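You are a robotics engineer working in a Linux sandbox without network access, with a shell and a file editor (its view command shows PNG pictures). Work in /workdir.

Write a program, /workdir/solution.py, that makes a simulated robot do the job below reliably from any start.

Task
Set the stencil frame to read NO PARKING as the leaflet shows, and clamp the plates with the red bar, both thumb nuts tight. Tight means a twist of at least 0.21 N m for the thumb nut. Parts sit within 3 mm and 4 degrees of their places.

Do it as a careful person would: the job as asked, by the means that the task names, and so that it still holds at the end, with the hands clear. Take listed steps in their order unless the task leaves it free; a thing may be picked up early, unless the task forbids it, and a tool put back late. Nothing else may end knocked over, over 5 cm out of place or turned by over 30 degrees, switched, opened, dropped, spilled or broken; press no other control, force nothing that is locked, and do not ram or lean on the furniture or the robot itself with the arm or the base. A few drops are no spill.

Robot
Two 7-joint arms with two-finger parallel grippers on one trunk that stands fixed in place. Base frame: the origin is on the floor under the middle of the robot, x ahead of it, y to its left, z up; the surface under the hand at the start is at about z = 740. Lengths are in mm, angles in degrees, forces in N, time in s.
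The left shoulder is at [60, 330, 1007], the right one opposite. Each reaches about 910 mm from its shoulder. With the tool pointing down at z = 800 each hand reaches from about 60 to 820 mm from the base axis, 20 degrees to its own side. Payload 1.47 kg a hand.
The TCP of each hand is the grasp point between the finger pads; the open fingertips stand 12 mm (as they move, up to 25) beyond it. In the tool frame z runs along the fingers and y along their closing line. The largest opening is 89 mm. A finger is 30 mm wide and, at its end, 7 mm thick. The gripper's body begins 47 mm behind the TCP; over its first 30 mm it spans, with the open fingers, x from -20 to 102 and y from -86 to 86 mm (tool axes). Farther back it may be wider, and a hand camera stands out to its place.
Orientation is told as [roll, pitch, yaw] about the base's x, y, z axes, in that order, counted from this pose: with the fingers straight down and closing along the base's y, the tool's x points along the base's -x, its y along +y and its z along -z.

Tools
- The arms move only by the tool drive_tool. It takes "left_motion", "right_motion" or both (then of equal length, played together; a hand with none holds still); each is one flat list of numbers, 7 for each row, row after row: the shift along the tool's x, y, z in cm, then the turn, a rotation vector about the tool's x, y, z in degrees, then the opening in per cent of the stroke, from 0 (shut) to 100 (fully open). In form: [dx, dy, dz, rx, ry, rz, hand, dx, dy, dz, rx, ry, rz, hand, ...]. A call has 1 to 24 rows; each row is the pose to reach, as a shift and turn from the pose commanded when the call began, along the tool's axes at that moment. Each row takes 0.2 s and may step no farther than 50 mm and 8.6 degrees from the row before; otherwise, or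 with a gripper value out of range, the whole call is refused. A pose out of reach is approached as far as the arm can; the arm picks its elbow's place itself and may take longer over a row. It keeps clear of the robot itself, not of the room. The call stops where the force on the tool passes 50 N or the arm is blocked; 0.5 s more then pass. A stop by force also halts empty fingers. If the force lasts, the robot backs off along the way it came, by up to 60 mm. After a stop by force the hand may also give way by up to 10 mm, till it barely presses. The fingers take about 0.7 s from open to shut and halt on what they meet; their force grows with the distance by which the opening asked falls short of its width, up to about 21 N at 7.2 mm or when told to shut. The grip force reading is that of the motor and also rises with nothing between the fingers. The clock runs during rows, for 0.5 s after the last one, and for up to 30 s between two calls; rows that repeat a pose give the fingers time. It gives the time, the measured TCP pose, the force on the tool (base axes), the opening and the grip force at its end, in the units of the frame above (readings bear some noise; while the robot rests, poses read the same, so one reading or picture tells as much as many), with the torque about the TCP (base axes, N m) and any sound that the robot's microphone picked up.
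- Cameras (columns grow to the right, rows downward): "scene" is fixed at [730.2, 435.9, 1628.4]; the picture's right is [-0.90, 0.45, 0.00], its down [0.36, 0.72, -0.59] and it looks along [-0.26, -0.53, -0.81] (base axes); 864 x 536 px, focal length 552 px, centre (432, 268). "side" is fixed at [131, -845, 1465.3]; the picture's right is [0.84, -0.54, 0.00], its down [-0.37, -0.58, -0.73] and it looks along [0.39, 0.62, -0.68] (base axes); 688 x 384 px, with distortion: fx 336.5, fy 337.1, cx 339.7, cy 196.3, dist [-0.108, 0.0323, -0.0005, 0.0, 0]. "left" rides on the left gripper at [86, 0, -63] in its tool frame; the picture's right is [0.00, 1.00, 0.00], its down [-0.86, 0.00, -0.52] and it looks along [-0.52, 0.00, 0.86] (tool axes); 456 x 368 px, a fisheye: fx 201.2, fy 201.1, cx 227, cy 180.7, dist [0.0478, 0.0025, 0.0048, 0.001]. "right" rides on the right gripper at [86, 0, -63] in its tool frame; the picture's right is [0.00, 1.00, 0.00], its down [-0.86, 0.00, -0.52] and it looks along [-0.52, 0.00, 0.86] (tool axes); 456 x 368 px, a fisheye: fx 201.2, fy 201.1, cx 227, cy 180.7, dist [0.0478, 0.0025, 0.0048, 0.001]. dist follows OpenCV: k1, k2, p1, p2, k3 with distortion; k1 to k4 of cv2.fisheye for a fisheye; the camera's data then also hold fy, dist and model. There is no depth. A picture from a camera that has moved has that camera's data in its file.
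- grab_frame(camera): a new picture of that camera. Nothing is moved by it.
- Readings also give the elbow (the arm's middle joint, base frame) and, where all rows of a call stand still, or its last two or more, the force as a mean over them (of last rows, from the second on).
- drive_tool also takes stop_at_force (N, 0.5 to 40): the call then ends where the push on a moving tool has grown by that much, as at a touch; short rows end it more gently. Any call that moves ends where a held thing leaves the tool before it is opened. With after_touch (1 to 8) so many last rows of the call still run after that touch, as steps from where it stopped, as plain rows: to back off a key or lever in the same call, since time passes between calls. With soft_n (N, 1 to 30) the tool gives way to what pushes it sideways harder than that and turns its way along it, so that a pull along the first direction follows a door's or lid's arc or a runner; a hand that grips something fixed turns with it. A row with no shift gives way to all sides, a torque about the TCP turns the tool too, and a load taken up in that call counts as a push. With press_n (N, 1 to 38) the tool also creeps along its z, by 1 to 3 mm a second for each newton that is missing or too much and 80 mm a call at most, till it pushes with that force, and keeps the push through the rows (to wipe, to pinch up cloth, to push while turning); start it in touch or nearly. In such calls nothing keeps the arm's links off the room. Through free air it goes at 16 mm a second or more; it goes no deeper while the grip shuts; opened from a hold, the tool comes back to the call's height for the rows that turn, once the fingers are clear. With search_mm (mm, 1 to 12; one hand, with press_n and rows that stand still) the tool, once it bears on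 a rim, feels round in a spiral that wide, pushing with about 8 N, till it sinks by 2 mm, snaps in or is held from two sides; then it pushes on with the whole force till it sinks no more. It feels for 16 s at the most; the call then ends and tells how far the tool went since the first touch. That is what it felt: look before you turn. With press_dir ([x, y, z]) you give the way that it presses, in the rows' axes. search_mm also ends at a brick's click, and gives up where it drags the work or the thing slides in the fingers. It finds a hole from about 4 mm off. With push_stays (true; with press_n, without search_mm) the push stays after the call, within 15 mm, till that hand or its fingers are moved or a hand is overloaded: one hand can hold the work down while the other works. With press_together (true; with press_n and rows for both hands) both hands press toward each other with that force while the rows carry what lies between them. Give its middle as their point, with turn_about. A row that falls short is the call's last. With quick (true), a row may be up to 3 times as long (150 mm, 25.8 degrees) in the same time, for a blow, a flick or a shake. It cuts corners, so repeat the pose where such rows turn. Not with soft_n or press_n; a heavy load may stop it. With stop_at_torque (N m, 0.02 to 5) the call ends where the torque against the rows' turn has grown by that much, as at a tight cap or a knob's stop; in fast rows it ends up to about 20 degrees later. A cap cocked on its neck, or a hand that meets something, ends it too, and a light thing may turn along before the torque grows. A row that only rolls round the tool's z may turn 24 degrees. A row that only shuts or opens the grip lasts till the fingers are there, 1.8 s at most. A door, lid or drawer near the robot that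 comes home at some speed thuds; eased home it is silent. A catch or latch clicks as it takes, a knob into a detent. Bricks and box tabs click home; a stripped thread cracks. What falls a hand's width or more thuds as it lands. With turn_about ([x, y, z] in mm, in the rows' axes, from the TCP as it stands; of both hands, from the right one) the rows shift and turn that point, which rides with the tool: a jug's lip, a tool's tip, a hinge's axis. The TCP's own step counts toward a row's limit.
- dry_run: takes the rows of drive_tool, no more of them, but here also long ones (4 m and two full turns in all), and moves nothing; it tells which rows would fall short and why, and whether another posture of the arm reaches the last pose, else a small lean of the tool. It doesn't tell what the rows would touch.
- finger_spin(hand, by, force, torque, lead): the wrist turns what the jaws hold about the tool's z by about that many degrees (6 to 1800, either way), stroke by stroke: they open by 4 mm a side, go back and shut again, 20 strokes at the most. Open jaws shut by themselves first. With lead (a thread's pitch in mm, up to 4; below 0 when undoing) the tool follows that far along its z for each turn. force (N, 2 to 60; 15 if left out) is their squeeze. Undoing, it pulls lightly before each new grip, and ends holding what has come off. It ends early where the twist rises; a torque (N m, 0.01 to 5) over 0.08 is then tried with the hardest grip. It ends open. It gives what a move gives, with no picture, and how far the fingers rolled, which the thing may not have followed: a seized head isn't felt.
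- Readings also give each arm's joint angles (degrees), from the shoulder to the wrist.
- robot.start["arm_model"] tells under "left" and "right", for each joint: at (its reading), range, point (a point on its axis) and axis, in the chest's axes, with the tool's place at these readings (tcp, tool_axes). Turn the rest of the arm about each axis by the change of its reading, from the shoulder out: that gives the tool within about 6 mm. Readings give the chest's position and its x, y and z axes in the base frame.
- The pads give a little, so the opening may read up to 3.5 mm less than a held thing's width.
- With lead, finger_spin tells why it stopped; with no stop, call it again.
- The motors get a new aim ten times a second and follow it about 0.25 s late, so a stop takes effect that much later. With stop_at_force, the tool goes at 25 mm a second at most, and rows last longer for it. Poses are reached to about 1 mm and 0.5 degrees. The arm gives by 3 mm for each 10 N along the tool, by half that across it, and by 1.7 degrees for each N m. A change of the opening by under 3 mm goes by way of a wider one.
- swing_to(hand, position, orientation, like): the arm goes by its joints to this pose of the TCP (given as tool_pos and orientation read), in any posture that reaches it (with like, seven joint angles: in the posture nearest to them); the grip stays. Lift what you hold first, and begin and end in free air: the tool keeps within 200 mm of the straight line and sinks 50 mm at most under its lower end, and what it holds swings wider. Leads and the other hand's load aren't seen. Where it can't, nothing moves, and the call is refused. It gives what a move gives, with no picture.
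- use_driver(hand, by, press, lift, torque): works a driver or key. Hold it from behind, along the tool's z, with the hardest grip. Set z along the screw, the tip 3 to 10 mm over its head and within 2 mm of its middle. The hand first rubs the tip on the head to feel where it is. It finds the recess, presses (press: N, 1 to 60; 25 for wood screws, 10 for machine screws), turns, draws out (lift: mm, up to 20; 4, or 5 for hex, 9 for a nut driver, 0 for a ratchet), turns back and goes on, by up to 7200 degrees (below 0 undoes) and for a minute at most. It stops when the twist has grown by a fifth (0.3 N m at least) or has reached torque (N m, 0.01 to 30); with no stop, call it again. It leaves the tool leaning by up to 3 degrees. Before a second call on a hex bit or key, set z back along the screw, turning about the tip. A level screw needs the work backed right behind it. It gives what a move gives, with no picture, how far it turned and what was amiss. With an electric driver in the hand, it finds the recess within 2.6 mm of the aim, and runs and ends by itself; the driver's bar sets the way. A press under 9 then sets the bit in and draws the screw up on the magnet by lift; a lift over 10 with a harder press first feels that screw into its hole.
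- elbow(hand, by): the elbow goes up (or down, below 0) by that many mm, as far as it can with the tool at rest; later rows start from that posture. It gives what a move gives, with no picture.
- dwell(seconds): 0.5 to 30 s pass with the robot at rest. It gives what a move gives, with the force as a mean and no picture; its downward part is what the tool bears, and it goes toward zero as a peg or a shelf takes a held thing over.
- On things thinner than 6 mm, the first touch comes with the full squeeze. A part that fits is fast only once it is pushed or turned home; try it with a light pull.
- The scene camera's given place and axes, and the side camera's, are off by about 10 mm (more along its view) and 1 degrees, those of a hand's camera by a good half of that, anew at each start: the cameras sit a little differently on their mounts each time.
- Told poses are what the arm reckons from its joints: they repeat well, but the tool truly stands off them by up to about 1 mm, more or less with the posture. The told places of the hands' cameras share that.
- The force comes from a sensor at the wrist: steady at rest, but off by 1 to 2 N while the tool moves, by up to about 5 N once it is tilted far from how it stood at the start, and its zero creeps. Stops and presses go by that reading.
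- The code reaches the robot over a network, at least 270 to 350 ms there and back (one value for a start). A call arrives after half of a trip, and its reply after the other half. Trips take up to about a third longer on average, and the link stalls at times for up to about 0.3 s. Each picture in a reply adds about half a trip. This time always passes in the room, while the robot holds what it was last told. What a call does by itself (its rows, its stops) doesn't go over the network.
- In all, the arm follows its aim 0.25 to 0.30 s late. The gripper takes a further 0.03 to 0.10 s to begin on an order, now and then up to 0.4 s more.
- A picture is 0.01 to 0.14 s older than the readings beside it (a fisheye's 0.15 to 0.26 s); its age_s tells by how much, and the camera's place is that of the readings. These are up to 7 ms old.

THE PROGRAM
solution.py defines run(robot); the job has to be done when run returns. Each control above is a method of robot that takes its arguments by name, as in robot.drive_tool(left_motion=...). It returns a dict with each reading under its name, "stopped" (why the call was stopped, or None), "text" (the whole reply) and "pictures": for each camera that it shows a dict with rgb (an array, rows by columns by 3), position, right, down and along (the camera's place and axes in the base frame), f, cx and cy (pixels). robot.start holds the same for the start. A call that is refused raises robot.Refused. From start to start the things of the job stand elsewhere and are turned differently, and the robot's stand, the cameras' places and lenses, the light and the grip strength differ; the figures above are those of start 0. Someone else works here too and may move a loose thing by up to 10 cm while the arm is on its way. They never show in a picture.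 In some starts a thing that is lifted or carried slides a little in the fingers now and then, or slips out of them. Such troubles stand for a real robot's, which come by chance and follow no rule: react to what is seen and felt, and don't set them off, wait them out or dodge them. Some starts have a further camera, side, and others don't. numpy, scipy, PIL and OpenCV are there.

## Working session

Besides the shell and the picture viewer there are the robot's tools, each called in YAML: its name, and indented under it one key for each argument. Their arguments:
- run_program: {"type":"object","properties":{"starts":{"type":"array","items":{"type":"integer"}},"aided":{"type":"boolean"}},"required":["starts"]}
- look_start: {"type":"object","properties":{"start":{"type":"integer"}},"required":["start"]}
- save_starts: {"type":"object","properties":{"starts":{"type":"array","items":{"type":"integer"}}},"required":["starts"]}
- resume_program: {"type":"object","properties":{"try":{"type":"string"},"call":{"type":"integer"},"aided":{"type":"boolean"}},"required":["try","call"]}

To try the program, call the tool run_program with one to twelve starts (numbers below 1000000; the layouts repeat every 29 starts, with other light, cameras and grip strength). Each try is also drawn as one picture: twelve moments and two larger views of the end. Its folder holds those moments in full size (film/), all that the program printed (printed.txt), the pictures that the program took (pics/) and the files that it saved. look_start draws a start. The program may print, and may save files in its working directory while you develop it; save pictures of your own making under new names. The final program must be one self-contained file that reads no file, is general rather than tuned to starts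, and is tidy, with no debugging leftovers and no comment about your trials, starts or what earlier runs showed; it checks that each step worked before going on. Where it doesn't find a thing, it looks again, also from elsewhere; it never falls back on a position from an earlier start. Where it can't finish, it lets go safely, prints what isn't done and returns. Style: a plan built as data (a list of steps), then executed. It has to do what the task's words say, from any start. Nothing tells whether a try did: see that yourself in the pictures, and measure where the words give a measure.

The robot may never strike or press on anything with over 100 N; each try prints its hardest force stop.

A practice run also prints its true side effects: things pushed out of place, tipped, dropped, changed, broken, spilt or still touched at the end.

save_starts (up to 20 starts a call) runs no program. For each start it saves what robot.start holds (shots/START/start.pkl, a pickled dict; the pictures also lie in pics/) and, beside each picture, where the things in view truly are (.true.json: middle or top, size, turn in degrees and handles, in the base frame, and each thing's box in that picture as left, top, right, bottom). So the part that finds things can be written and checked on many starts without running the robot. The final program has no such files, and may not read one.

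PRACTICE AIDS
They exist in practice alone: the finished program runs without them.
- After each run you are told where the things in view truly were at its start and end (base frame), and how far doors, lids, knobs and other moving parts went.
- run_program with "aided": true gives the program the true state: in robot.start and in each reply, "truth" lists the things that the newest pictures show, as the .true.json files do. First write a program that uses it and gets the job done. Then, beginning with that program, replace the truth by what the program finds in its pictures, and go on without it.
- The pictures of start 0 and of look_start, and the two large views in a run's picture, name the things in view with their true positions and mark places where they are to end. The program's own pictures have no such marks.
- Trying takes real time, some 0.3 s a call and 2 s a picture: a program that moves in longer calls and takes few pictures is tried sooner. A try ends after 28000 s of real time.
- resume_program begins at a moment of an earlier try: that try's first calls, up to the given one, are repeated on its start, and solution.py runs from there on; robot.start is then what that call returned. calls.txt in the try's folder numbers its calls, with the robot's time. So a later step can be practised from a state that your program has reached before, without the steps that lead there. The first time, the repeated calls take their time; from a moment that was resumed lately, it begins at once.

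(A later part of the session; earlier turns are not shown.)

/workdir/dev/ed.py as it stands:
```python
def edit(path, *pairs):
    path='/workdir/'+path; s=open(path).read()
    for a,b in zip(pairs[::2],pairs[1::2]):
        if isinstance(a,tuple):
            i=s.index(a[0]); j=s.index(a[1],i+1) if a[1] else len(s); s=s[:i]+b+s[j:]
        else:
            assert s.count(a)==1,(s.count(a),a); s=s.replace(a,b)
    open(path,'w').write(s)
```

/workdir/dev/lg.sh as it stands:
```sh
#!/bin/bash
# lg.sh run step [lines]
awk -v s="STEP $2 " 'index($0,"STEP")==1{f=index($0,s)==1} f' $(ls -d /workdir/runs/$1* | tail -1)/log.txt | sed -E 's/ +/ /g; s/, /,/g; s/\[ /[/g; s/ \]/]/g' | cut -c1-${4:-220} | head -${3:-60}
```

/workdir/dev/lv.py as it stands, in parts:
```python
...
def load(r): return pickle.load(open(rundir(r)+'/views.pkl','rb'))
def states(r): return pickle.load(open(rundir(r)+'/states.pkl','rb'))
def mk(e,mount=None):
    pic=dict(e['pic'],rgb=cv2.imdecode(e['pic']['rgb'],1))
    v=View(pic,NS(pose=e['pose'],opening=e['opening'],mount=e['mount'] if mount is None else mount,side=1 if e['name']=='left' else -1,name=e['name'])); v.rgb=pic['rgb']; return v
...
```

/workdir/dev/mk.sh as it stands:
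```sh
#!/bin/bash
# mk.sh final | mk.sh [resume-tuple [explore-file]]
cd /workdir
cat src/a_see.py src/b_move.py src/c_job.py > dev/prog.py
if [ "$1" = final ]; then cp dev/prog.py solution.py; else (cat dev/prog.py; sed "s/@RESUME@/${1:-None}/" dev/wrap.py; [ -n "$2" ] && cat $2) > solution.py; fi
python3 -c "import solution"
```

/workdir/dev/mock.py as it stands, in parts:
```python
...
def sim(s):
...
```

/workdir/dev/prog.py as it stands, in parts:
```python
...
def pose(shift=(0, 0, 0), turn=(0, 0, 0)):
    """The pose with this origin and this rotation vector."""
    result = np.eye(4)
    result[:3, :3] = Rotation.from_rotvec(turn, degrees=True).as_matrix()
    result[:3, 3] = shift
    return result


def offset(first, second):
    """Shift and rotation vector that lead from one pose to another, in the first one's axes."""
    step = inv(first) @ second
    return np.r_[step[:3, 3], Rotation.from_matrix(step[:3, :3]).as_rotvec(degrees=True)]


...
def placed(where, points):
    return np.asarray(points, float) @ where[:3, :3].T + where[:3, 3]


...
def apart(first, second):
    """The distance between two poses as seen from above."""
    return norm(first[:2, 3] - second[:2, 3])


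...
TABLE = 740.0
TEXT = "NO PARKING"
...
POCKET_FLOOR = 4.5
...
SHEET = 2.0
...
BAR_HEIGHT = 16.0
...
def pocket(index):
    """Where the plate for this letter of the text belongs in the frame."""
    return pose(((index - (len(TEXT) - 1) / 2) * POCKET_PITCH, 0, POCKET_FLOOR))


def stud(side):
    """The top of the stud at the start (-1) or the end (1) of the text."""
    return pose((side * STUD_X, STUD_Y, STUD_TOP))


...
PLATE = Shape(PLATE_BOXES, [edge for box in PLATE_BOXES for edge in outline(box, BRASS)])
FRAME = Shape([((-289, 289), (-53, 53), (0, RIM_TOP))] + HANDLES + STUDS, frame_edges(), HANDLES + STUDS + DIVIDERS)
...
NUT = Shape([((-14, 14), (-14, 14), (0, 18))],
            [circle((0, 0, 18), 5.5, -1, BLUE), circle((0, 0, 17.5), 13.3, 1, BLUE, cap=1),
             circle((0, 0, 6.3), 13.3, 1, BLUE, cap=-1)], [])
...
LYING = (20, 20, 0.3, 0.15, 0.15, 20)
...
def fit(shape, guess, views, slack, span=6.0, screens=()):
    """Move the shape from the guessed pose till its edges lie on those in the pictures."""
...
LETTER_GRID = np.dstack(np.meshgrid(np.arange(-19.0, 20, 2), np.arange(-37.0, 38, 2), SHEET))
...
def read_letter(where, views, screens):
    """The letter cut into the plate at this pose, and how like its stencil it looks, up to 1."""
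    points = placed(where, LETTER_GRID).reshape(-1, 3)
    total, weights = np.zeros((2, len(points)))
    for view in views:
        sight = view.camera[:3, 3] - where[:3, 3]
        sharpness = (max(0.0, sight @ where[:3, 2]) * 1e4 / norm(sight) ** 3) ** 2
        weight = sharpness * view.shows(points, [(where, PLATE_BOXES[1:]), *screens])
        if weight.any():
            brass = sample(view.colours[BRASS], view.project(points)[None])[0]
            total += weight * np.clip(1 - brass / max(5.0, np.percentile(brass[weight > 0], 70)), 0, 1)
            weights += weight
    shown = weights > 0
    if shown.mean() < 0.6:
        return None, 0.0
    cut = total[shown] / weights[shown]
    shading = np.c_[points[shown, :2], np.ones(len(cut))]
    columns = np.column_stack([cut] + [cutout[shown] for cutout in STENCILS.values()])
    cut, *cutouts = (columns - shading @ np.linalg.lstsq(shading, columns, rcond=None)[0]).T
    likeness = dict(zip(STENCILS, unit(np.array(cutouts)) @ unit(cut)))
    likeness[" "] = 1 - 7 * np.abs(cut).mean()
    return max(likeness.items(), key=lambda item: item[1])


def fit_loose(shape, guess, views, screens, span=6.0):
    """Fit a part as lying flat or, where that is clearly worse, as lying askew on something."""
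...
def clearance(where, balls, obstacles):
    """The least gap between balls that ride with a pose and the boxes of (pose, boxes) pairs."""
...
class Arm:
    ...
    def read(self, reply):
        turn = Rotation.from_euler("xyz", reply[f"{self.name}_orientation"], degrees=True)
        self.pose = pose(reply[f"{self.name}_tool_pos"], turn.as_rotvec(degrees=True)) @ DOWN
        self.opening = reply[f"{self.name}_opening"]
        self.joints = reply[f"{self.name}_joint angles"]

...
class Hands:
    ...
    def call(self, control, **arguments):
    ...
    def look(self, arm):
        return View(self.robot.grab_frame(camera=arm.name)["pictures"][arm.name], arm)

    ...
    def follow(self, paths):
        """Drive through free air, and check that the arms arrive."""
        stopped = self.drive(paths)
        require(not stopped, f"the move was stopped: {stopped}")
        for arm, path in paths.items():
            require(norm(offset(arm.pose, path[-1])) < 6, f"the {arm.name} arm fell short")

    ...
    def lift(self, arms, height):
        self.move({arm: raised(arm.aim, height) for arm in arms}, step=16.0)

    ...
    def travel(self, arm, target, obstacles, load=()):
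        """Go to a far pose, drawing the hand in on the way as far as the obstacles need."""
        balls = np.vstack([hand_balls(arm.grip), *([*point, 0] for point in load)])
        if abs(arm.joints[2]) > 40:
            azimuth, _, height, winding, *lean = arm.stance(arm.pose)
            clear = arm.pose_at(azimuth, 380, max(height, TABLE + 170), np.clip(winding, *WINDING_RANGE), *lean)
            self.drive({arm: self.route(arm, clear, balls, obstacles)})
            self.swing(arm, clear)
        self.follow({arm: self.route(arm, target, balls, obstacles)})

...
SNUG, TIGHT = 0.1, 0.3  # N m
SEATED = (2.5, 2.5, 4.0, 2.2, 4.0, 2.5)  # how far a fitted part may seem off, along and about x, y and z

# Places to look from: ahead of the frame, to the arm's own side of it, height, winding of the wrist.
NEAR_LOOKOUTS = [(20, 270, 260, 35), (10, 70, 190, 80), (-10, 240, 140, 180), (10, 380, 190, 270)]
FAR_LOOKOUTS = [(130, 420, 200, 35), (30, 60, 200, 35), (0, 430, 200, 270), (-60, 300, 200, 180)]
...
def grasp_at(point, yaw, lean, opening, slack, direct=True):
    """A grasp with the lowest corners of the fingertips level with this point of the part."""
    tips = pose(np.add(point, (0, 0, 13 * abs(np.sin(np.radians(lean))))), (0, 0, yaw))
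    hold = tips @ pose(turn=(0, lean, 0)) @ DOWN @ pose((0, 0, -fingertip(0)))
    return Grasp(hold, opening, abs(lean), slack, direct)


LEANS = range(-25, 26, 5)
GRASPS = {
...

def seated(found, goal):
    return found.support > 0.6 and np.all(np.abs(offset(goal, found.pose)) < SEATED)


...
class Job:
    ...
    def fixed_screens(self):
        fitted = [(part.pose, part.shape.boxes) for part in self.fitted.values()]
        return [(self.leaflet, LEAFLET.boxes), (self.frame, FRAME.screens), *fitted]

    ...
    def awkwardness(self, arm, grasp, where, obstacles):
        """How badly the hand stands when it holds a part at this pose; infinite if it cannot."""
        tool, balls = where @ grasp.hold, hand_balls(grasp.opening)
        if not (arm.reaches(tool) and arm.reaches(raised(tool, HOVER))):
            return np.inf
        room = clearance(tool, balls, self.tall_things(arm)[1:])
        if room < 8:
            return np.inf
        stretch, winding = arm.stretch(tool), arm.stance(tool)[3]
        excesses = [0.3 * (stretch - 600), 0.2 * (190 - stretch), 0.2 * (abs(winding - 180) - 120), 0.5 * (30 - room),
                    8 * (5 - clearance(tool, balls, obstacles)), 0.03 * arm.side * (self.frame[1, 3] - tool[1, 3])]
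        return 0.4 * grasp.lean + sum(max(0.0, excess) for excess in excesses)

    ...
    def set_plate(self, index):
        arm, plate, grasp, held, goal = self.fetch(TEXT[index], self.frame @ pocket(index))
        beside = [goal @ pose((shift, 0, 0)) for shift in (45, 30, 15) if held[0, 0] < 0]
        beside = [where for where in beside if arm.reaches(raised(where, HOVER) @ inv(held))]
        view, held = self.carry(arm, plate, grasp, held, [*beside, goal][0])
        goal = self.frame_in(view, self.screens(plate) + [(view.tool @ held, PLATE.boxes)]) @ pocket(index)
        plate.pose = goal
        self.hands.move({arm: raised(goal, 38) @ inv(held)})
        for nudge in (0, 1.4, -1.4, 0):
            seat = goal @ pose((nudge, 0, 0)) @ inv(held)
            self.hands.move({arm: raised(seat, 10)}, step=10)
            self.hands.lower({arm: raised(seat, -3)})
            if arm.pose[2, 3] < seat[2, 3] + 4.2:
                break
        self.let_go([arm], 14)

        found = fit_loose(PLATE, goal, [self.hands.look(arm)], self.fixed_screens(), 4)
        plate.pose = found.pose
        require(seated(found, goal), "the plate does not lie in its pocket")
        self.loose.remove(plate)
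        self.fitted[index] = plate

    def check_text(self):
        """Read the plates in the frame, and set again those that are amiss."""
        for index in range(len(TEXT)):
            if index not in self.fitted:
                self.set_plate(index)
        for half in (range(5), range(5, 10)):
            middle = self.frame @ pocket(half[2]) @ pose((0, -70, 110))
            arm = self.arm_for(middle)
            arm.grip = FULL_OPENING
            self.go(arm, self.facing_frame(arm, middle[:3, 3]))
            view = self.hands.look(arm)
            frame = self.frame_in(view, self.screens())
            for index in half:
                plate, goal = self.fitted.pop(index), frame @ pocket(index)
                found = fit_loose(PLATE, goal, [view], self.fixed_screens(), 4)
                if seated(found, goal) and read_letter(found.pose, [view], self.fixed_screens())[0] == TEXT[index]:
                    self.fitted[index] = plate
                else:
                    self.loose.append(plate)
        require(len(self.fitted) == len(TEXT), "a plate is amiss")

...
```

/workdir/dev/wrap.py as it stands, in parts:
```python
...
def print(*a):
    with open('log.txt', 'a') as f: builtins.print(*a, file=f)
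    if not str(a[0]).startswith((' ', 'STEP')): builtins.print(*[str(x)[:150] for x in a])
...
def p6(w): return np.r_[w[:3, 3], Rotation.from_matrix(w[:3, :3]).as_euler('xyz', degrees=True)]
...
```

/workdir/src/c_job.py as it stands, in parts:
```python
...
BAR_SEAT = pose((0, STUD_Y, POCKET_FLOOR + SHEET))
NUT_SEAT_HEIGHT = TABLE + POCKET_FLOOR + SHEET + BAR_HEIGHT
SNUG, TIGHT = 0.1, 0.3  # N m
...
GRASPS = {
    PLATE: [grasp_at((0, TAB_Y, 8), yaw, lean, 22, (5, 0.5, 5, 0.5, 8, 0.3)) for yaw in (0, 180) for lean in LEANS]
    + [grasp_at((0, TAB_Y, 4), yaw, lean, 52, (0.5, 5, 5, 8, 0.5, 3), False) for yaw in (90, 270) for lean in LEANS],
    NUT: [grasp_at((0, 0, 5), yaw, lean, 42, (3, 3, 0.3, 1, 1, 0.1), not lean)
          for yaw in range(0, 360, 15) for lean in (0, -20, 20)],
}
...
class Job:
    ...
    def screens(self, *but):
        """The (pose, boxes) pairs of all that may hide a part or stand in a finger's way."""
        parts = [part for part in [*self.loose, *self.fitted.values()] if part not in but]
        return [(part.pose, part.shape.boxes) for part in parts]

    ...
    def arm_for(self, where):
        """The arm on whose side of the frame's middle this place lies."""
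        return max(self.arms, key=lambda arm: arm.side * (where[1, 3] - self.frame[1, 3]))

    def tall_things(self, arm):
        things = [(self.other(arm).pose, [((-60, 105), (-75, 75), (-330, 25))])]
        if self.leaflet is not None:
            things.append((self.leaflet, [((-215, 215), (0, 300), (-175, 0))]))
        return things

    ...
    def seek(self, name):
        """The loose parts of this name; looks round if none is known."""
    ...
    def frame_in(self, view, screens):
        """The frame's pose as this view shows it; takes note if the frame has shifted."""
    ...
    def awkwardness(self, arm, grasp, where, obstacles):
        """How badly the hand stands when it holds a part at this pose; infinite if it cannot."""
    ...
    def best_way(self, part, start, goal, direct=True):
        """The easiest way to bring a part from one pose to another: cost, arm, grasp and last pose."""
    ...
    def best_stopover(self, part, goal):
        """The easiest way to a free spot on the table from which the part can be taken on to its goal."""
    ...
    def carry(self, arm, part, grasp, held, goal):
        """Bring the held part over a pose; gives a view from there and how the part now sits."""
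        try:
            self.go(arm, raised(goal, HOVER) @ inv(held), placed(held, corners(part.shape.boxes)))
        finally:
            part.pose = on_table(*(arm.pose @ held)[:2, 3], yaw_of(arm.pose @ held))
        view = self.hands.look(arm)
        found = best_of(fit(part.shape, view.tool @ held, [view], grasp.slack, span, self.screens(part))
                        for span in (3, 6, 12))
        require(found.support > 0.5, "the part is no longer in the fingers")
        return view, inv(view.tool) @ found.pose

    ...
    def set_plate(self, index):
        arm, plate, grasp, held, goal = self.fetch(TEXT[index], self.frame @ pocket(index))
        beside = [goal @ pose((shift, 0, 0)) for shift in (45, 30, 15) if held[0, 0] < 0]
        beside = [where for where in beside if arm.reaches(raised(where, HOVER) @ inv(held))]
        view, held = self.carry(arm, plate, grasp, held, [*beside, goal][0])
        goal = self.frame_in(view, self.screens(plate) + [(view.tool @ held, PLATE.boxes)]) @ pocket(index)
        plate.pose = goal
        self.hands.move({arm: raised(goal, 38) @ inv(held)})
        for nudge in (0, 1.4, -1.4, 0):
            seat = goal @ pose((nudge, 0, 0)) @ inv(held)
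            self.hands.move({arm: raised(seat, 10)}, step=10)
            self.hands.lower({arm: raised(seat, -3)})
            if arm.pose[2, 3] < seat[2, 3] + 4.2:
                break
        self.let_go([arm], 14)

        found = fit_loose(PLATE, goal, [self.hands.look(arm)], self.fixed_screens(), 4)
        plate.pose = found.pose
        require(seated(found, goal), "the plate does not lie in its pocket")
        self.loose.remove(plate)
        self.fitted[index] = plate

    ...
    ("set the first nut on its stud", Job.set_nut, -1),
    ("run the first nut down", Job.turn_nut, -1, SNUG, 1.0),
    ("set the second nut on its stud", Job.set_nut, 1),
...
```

View /workdir/v/a.png

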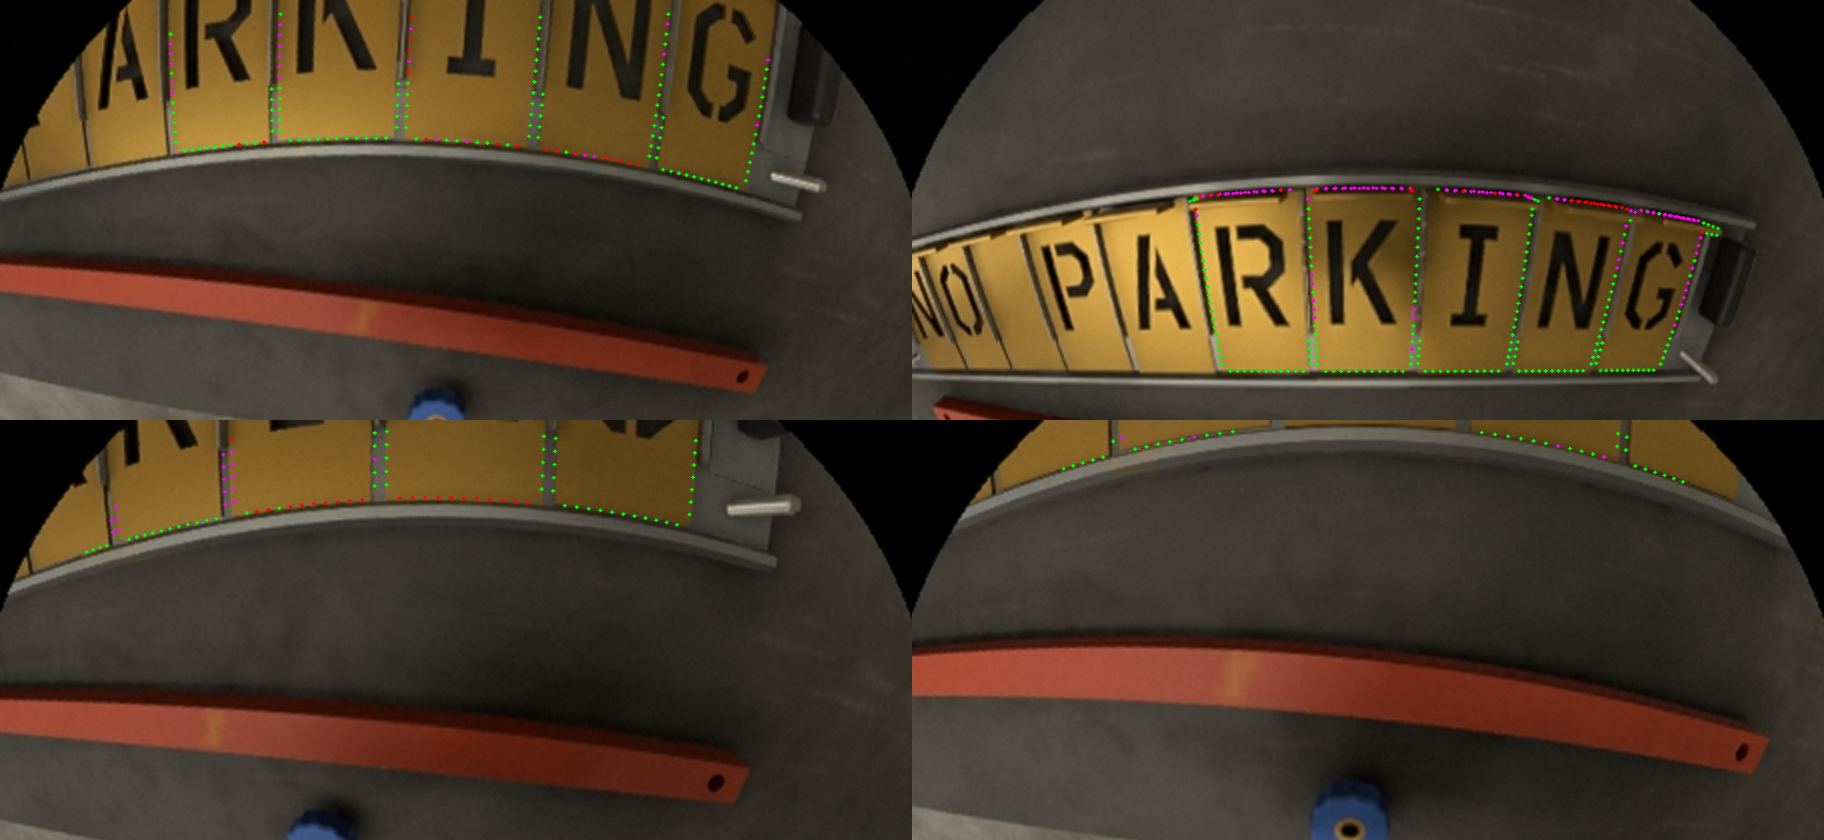

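```bash
cd /workdir && cat > dev/e4.py <<'EOF'
from ed import edit
edit('src/c_job.py',
('SEATED = (','\n# Places to look'),'''NUDGES = [(0, 0, 0), (1.4, -0.4, 0), (-1.4, -0.4, 0), (0, -1.3, 0), (0, 0, 0)]  # to find a plate's pocket

# How far a fitted part may seem off, along and about x, y and z: seen from close by, and from higher up.
SEATED = (2.5, 2.5, 4.0, 2.5, 4.5, 2.5)
ROUGHLY_SEATED = (2.8, 2.3, 6.5, 5.0, 6.0, 2.5)
''',
'''def seated(found, goal):
    return found.support > 0.6 and np.all(np.abs(offset(goal, found.pose)) < SEATED)''',
'''def seated(found, goal, tolerance=SEATED):
    return found.support > 0.6 and np.all(np.abs(offset(goal, found.pose)) < tolerance)''',
'''                if seated(found, goal) and read_letter(found.pose, [view], self.fixed_screens())[0] == TEXT[index]:''',
'''                letter, _ = read_letter(found.pose, [view], self.fixed_screens())
                if seated(found, goal, ROUGHLY_SEATED) and letter == TEXT[index]:''',
'''        for nudge in (0, 1.4, -1.4, 0):
            seat = goal @ pose((nudge, 0, 0)) @ inv(held)''','''        for nudge in NUDGES:
            seat = goal @ pose(nudge) @ inv(held)''',
'''    tips = pose(np.add(point, (0, 0, 13 * abs(np.sin(np.radians(lean))))), (0, 0, yaw))
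''','''    sine = np.sin(np.radians(lean))
    tips = pose(point, (0, 0, yaw)) @ pose((-8 * sine, 0, 13 * abs(sine)))
''',
'LEANS = range(-25, 26, 5)','LEANS = range(-25, 46, 5)  # a positive lean raises the camera',
'        if room < 8:','        if room <= 0:')
edit('src/a_see.py',
'''    shading = np.c_[points[shown, :2], np.ones(len(cut))]
''','''    x, y, _ = LETTER_GRID.reshape(-1, 3)[shown].T / 30
    shading = np.column_stack([x ** i * y ** j for i in range(3) for j in range(4 - i)])
''')
edit('src/b_move.py',
('        if abs(arm.joints[2]) > 40:','        self.follow({arm: self.route'),'''        if abs(np.prod(np.sin(np.radians(arm.joints[1:3])))) > 0.3:  # the elbow has swung aside
            self.call("elbow", hand=arm.name, by=150)
''')
EOF
cat > dev/t8.py <<'EOF'
from lv import *
import prog
R=[]
for d in sorted(glob.glob('/workdir/runs/011*')):
    r=d.split('/')[-1]; L=load(r); S=states(r); parts=[t for t in S[2]['loose'] if t[1]=='PLATE']
    def rd(w,vs,scr,name,kind):
        cap={}
        def tr(frame,ev,arg):
            if ev=='return' and frame.f_code.co_name=='read_letter': cap.update(frame.f_locals)
        sys.setprofile(tr); read_letter(w,vs,scr); sys.setprofile(None)
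        if 'likeness' in cap: l=cap['likeness']; R.append((kind,name,l[name],max(v for k,v in l.items() if k!=name)))
    V=[mk(e,S[2]['mounts'][e['name']=='right']) for e in L if e['who']=='survey']
    for n,_,w in parts: rd(w,sorted(V,key=lambda v:apart(v.camera,w))[:3],[],n,'survey')
    for e in L:
        if e['who'] in('pick','look_round'):
            s=[s for s in S.values() if s['calls']<e['call']][-1]; v=mk(e)
            for n,sh,w in s['loose']:
                if sh=='PLATE' and apart(w,v.camera)<130:
                    f=fit(PLATE,w,[v],LYING)
                    if f.support>.8: rd(f.pose,[v],[],n,'close')
        if e['who']=='check_text':
            v=mk(e)
            for f in e['fits']:
                if f[0]=='PLATE' and f[4]==LYING: rd(f[2],[v],f[6],TEXT[int(round(placed(inv(S[2]['frame']),f[2][:3,3])[0]/51+4.5))],'check')
for kind in ('survey','close','check'):
    for b in (0,1):
        a=np.array([r[2:] for r in R if r[0]==kind and (r[1]==' ')==b]); print(kind,b,len(a),'own',np.sort(a[:,0])[:4],'margin',np.sort(a[:,0]-a[:,1])[:4])
EOF
cd dev; python3 t8.py; python3 e4.py; cat > x2.py <<'EOF'
def explore(job):
    arm=job.arms[0]; arm.grip=0
    for by in (150,150):
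        r=job.hands.call('elbow',hand='left',by=by); print(r['clock'],r['left_elbow'],r['left_tool_pos'],r['left_orientation'],r['left_joint angles']); print(r['stopped'])
    job.hands.lift([arm],10)
EOF
./mk.sh "('011_start5',5)" dev/x2.py; python3 t8.py
```

```text
survey 0 69 own [0.84 0.85 0.86 0.87] margin [0.07 0.09 0.09 0.09]
survey 1 8 own [0.81 0.84 0.84 0.87] margin [1.02 1.05 1.05 1.09]
close 0 94 own [0.95 0.95 0.95 0.95] margin [0.09 0.09 0.1  0.1 ]
close 1 22 own [0.56 0.57 0.58 0.59] margin [0.6  0.63 0.64 0.69]
check 0 72 own [0.94 0.95 0.95 0.95] margin [0.1  0.11 0.11 0.11]
check 1 8 own [0.5  0.63 0.63 0.63] margin [0.63 0.69 0.69 0.76]
survey 0 69 own [0.77 0.81 0.81 0.82] margin [0.09 0.09 0.1  0.11]
survey 1 8 own [0.86 0.91 0.91 0.92] margin [0.75 0.82 0.9  0.92]
close 0 94 own [0.95 0.95 0.95 0.95] margin [0.1  0.11 0.11 0.11]
close 1 22 own [0.83 0.83 0.84 0.84] margin [0.68 0.71 0.76 0.77]
check 0 72 own [0.93 0.93 0.94 0.94] margin [0.11 0.11 0.11 0.12]
check 1 8 own [0.78 0.84 0.84 0.85] margin [0.73 0.75 0.79 0.79]
```

resume_program:
  try: "011_start5"
  call: 71

```text
start 5: the program ran to its end; ended at 161 s after 3 calls; force stops 0; side effects: stencil p is still touched; picture: runs/013_start5/film.png
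truly, at the start (base frame, mm): stencil frame middle [560.0, -144.0, 758.0], turned -89.0 degrees; letter n plate middle [716.0, 148.0, 750.0], turned 73.0 degrees; letter o plate middle [725.0, -298.0, 750.0], turned -75.0 degrees; blank plate middle [699.0, 25.0, 750.0], turned -61.0 degrees; letter p plate middle [576.0, 263.0, 750.0], turned 35.0 degrees; letter a plate middle [716.0, -400.0, 750.0], turned -73.0 degrees; letter r plate middle [701.0, 261.0, 750.0], turned 166.0 degrees; letter k plate middle [721.0, -86.0, 750.0], turned -100.0 degrees; letter i plate middle [621.0, -548.0, 750.0], turned -122.0 degrees; letter n plate middle [816.0, -427.0, 750.0], turned 164.0 degrees; letter g plate middle [727.0, -200.0, 750.0], turned -101.0 degrees; clamp bar middle [444.0, -77.0, 748.0], turned -89.0 degrees; thumb nut middle [498.0, 222.0, 749.0], turned 156.0 degrees; thumb nut middle [396.0, -284.0, 749.0], turned 75.0 degrees
truly, at the end (base frame, mm): stencil frame middle [560.0, -144.0, 758.0], turned -89.0 degrees; letter n plate middle [556.0, 85.0, 755.0], turned -89.0 degrees; letter o plate middle [557.0, 34.0, 755.0], turned -90.0 degrees; blank plate middle [558.0, -17.0, 755.0], turned -89.0 degrees; letter p plate middle [576.0, 263.0, 805.0], turned 35.0 degrees; letter a plate middle [716.0, -400.0, 750.0], turned -73.0 degrees; letter r plate middle [701.0, 261.0, 750.0], turned 166.0 degrees; letter k plate middle [721.0, -86.0, 750.0], turned -100.0 degrees; letter i plate middle [621.0, -548.0, 750.0], turned -122.0 degrees; letter n plate middle [816.0, -427.0, 750.0], turned 164.0 degrees; letter g plate middle [727.0, -200.0, 750.0], turned -101.0 degrees; clamp bar middle [444.0, -77.0, 748.0], turned -89.0 degrees; thumb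 nut middle [498.0, 222.0, 749.0], turned 156.0 degrees; thumb nut middle [396.0, -284.0, 749.0], turned 75.0 degrees
158.7 [188.9, 258.7, 1266.0] [551.2, 298.5, 819.2] [0.0, 0.1, -144.7] [42.1, 21.1, -39.7, 122.0, 19.5, 43.1, 25.1]
None
160.1 [190.2, 289.9, 1271.9] [551.3, 298.5, 819.4] [0.0, 0.1, -144.7] [25.4, 17.6, -22.3, 122.5, 9.9, 41.5, 32.0]
None
```

```bash
cd /workdir && cat > dev/sn.py <<'EOF'
import sys,re,glob
import numpy as np
num=lambda s: np.array([float(x) for x in re.findall(r'-?\d+\.?\d*',s)])
for d in sorted(glob.glob(f'/workdir/runs/{sys.argv[1]}*')):
    L=open(d+'/log.txt').read().split('\n'); out=[]; last=''
    for i,l in enumerate(L):
        if l.startswith('STEP') and out: out.append('|')
        if 'lay_bar>lower' in l: out.append(f"bar{num(L[i+1])[2]-3:.1f},{num(L[i+2])[2]-3:.1f}")
        if 'wiggle' in l: out.append('WIGGLE')
        if 'feel_in' in l: out.append('FEEL')
        if 'set_nut>lower' in l: out.append(f"on{num(L[i+1])[2]-8:.1f}")
        if 'fingers rolled' in l: out.append(f"r{num(l)[0]:.0f}"+('T' if 'rose to the torque' in l else '?'+l[-80:] if 'stopped' in l else ''))
        if ' view ' in l: last=l
        if 'fit NUT' in l and 'sight_nut' in last: n=num(l); out.append(f"{n[9]-762.5:.1f}"+(f'({n[0]})' if n[0]<.85 else ''))
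    print(d.split('_')[-1],*out)
EOF
python3 dev/sn.py 011; dev/lg.sh 011_start21 19 30 200 | grep -v miss
```

```text
start10 bar0.3,1.4 | on-7.3 r450 5.2 | 5.1 r900 2.5 r536 1.2 | on-1.4 FEEL r450 5.9 | 5.5 r900 3.1 r851T 0.7 | 0.9 r260T 0.3 | 0.8 r1T 0.8 | 0.3 r1T 0.4 |
start14 bar1.0,1.0 | on-1.0 FEEL r450 5.8 | 5.8 r900 3.1 r772 0.9 | on-7.4 r450 5.9 | 5.8 r900 3.1 r900 0.4 r82T 0.5 | 1.0 r148T 0.9 | 0.6 r10T 0.4 | 0.8 r1T 0.7 |
start17
start2 bar0.9,0.2 | on-6.6 r450 5.4 | 5.6 r900 2.9 r668 1.0 | on-7.4 r450 5.2 | 5.2 r900 2.1 r831T 0.3 | 1.1 r160T 0.8 | 0.4 r30T 0.4 | 0.6 r1T 0.5 |
start21 bar0.2,0.9 | on-6.3 r450 5.3 | 5.1 r900 2.7 r610 1.0 | on-2.0 FEEL r450 5.3 | 5.2 r900 3.0 r830T 0.3 | 1.0 r208T 0.4 | 0.3 r0T 0.4 | 0.4 r1T 0.3 |
start24 bar0.0,0.7 | on-6.9 r450 5.5 | 5.5 r900 3.1 r752 0.8 | on-6.4 r450 5.5 | 5.5 r900 3.0 r803T 0.8 | 0.9 r132T 0.5 | 0.9 r19T 0.9 | 0.6 r1T 0.6 |
start28 bar0.4,1.7 | on-7.6 r450 5.6 | 5.2 r900 2.8 r662 0.9 | on-2.0 FEEL r450 5.8 | 5.9 r900 3.0 r798T 0.9 | 1.4 r160T 0.3 | 0.8 r37T 0.8 | 0.4 r29T 0.1 |
start5
STEP 19 tighten the second nut after call 252 t=774.2 real=1670
 c253 t776.0 drive go>travel>follow r [376.1,-384.8,817.2] [0.1,0.0,-175.1] F[0.0,-0.4,0.0] T[0.04,-0.01,-0.02] o42.0/0.1 q[-2 -12 -8 158 -3 34 -12] 
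 c254 view 65 right sight_nut
 fit FRAME 1.00 d[0.3 0.14 0. 0. -0. 0.02] at[400.58 -113.62 740. 0. -0. -87.94]
 fit NUT 0.94 d[0.03 0.13 0. -0.06 0.08 -0.] at[376.07 -385.55 762.76 -0.06 0.08 -0.]
 c255 t778.6 drive turn_nut>lower r [376.3,-385.8,792.9] [0.1,-0.1,-170.1] F[-0.1,-0.7,-0.7] T[0.1,-0.04,-0.02] o42.0/0.0 q[-1 -8 -9 159 -3 28 -18] 
 c256 t790.8 finge turn_nut>spin r [376.2,-385.5,792.8] [0.1,0.0,-176.8] F[0.1,-0.4,0.0] T[0.04,0.01,-0.01] o41.2/0.1 q[-2 -8 -9 159 -2 28 -11] STOP the twist at the wrist rose to the torque asked for
 TEXT fingers rolled: 0.0 | strokes: 2 | stopped: the twist at the wrist rose to the torque asked for
 c257 t792.1 drive lift>move>follow r [375.7,-385.5,817.6] [0.1,0.0,-176.8] F[0.2,-0.3,-0.4] T[0.03,0.03,-0.02] o41.2/0.1 q[-2 -13 -8 158 -3 34 -11] 
 c258 t793.3 drive go>travel>follow r [375.8,-385.2,817.5] [0.1,0.0,-170.1] F[0.5,-0.4,-0.2] T[0.05,0.08,-0.01] o41.2/0.0 q[-1 -13 -9 158 -4 34 -17] 
 c259 view 66 right sight_nut
 fit FRAME 1.00 d[0.33 0. 0. -0.01 0. 0.04] at[400.44 -113.66 740. -0.01 0. -87.92]
 fit NUT 0.94 d[0.02 0.19 0.09 -0.05 0.07 0.] at[376.01 -385.53 762.85 -0.05 0.07 -0.]
```

```bash
cd /workdir && cat > dev/e4.py <<'EOF'
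from ed import edit
edit('src/c_job.py',
'NUT_SEAT_HEIGHT = TABLE + POCKET_FLOOR + SHEET + BAR_HEIGHT','NUT_SEAT_HEIGHT = TABLE + 23.0',
'Job.turn_nut, -1, SNUG, 1.0)','Job.turn_nut, -1, SNUG, 0.7)',
'''        found = fit_loose(PLATE, goal, [self.hands.look(arm)], self.fixed_screens(), 4)
        plate.pose''','''        view = self.hands.look(arm)
        goal = self.frame_in(view, self.screens()) @ pocket(index)
        found = fit_loose(PLATE, plate.pose, [view], self.fixed_screens(), 4)
        plate.pose''')
EOF
cd dev; python3 e4.py; ./mk.sh; cat > m6.py <<'EOF'
from mock import *
def one(s):
    J={}; oi=P.Job.__init__
    def init(self,r): oi(self,r); J['j']=self
    P.Job.__init__=init; plan=P.PLAN; P.PLAN=[]; sim(s); P.PLAN=plan; P.Job.__init__=oi
    job=J['j']; rng=np.random.default_rng(s); out=[]; n=0
    for i,name in list(enumerate(TEXT))+[(-1,'nut'),(1,'nut')]:
        goal=job.frame@(stud(i) if name=='nut' else pocket(i))
        p=max(job.seek(name),key=lambda p: job.arm_for(goal).side*p.pose[1,3]); p0=p.pose; k=0
        for _ in range(30):
            p.pose=pose(pose(turn=(0,0,rng.uniform(0,360)))[:3,0]*rng.uniform(50,100))@p0
            pts=np.array([[*c,0] for c in p.shape.edges[:,:3]])
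            if clearance(p.pose,pts,job.screens(p)+[(job.frame,FRAME.boxes)]+job.tall_things(job.arms[0])[1:])<8 or p.pose[0,3]<job.frame[0,3]-165: continue
            n+=1; k+=1; c=job.best_way(p,p.pose,goal)[0]
            if c==np.inf: c=job.best_stopover(p,goal)[0]
            if c==np.inf: out.append((name,*p6(p.pose)[[0,1,5]].round().astype(int).tolist(),min(job.awkwardness(a,g,p.pose,[]) for a in job.arms for g in P.GRASPS[p.shape])<np.inf))
            if k==2: break
        p.pose=goal; job.loose.remove(p); job.fitted[name,i]=p
    return s,n,out
if __name__=='__main__':
    from multiprocessing import Pool
    R=Pool(2).map(one,range(29)); print(sum(r[1] for r in R),[(r[0],r[2]) for r in R if r[2]])
EOF
time OMP_NUM_THREADS=1 python3 m6.py;  OMP_NUM_THREADS=1 python3 mock.py | grep -e '!!' -e STRE -e 'l[34][05]'
```

```text
685 [(10, [('A', 924, -349, 22, False)])]
real	1m7.854s
user	2m11.679s
sys	0m0.155s
```

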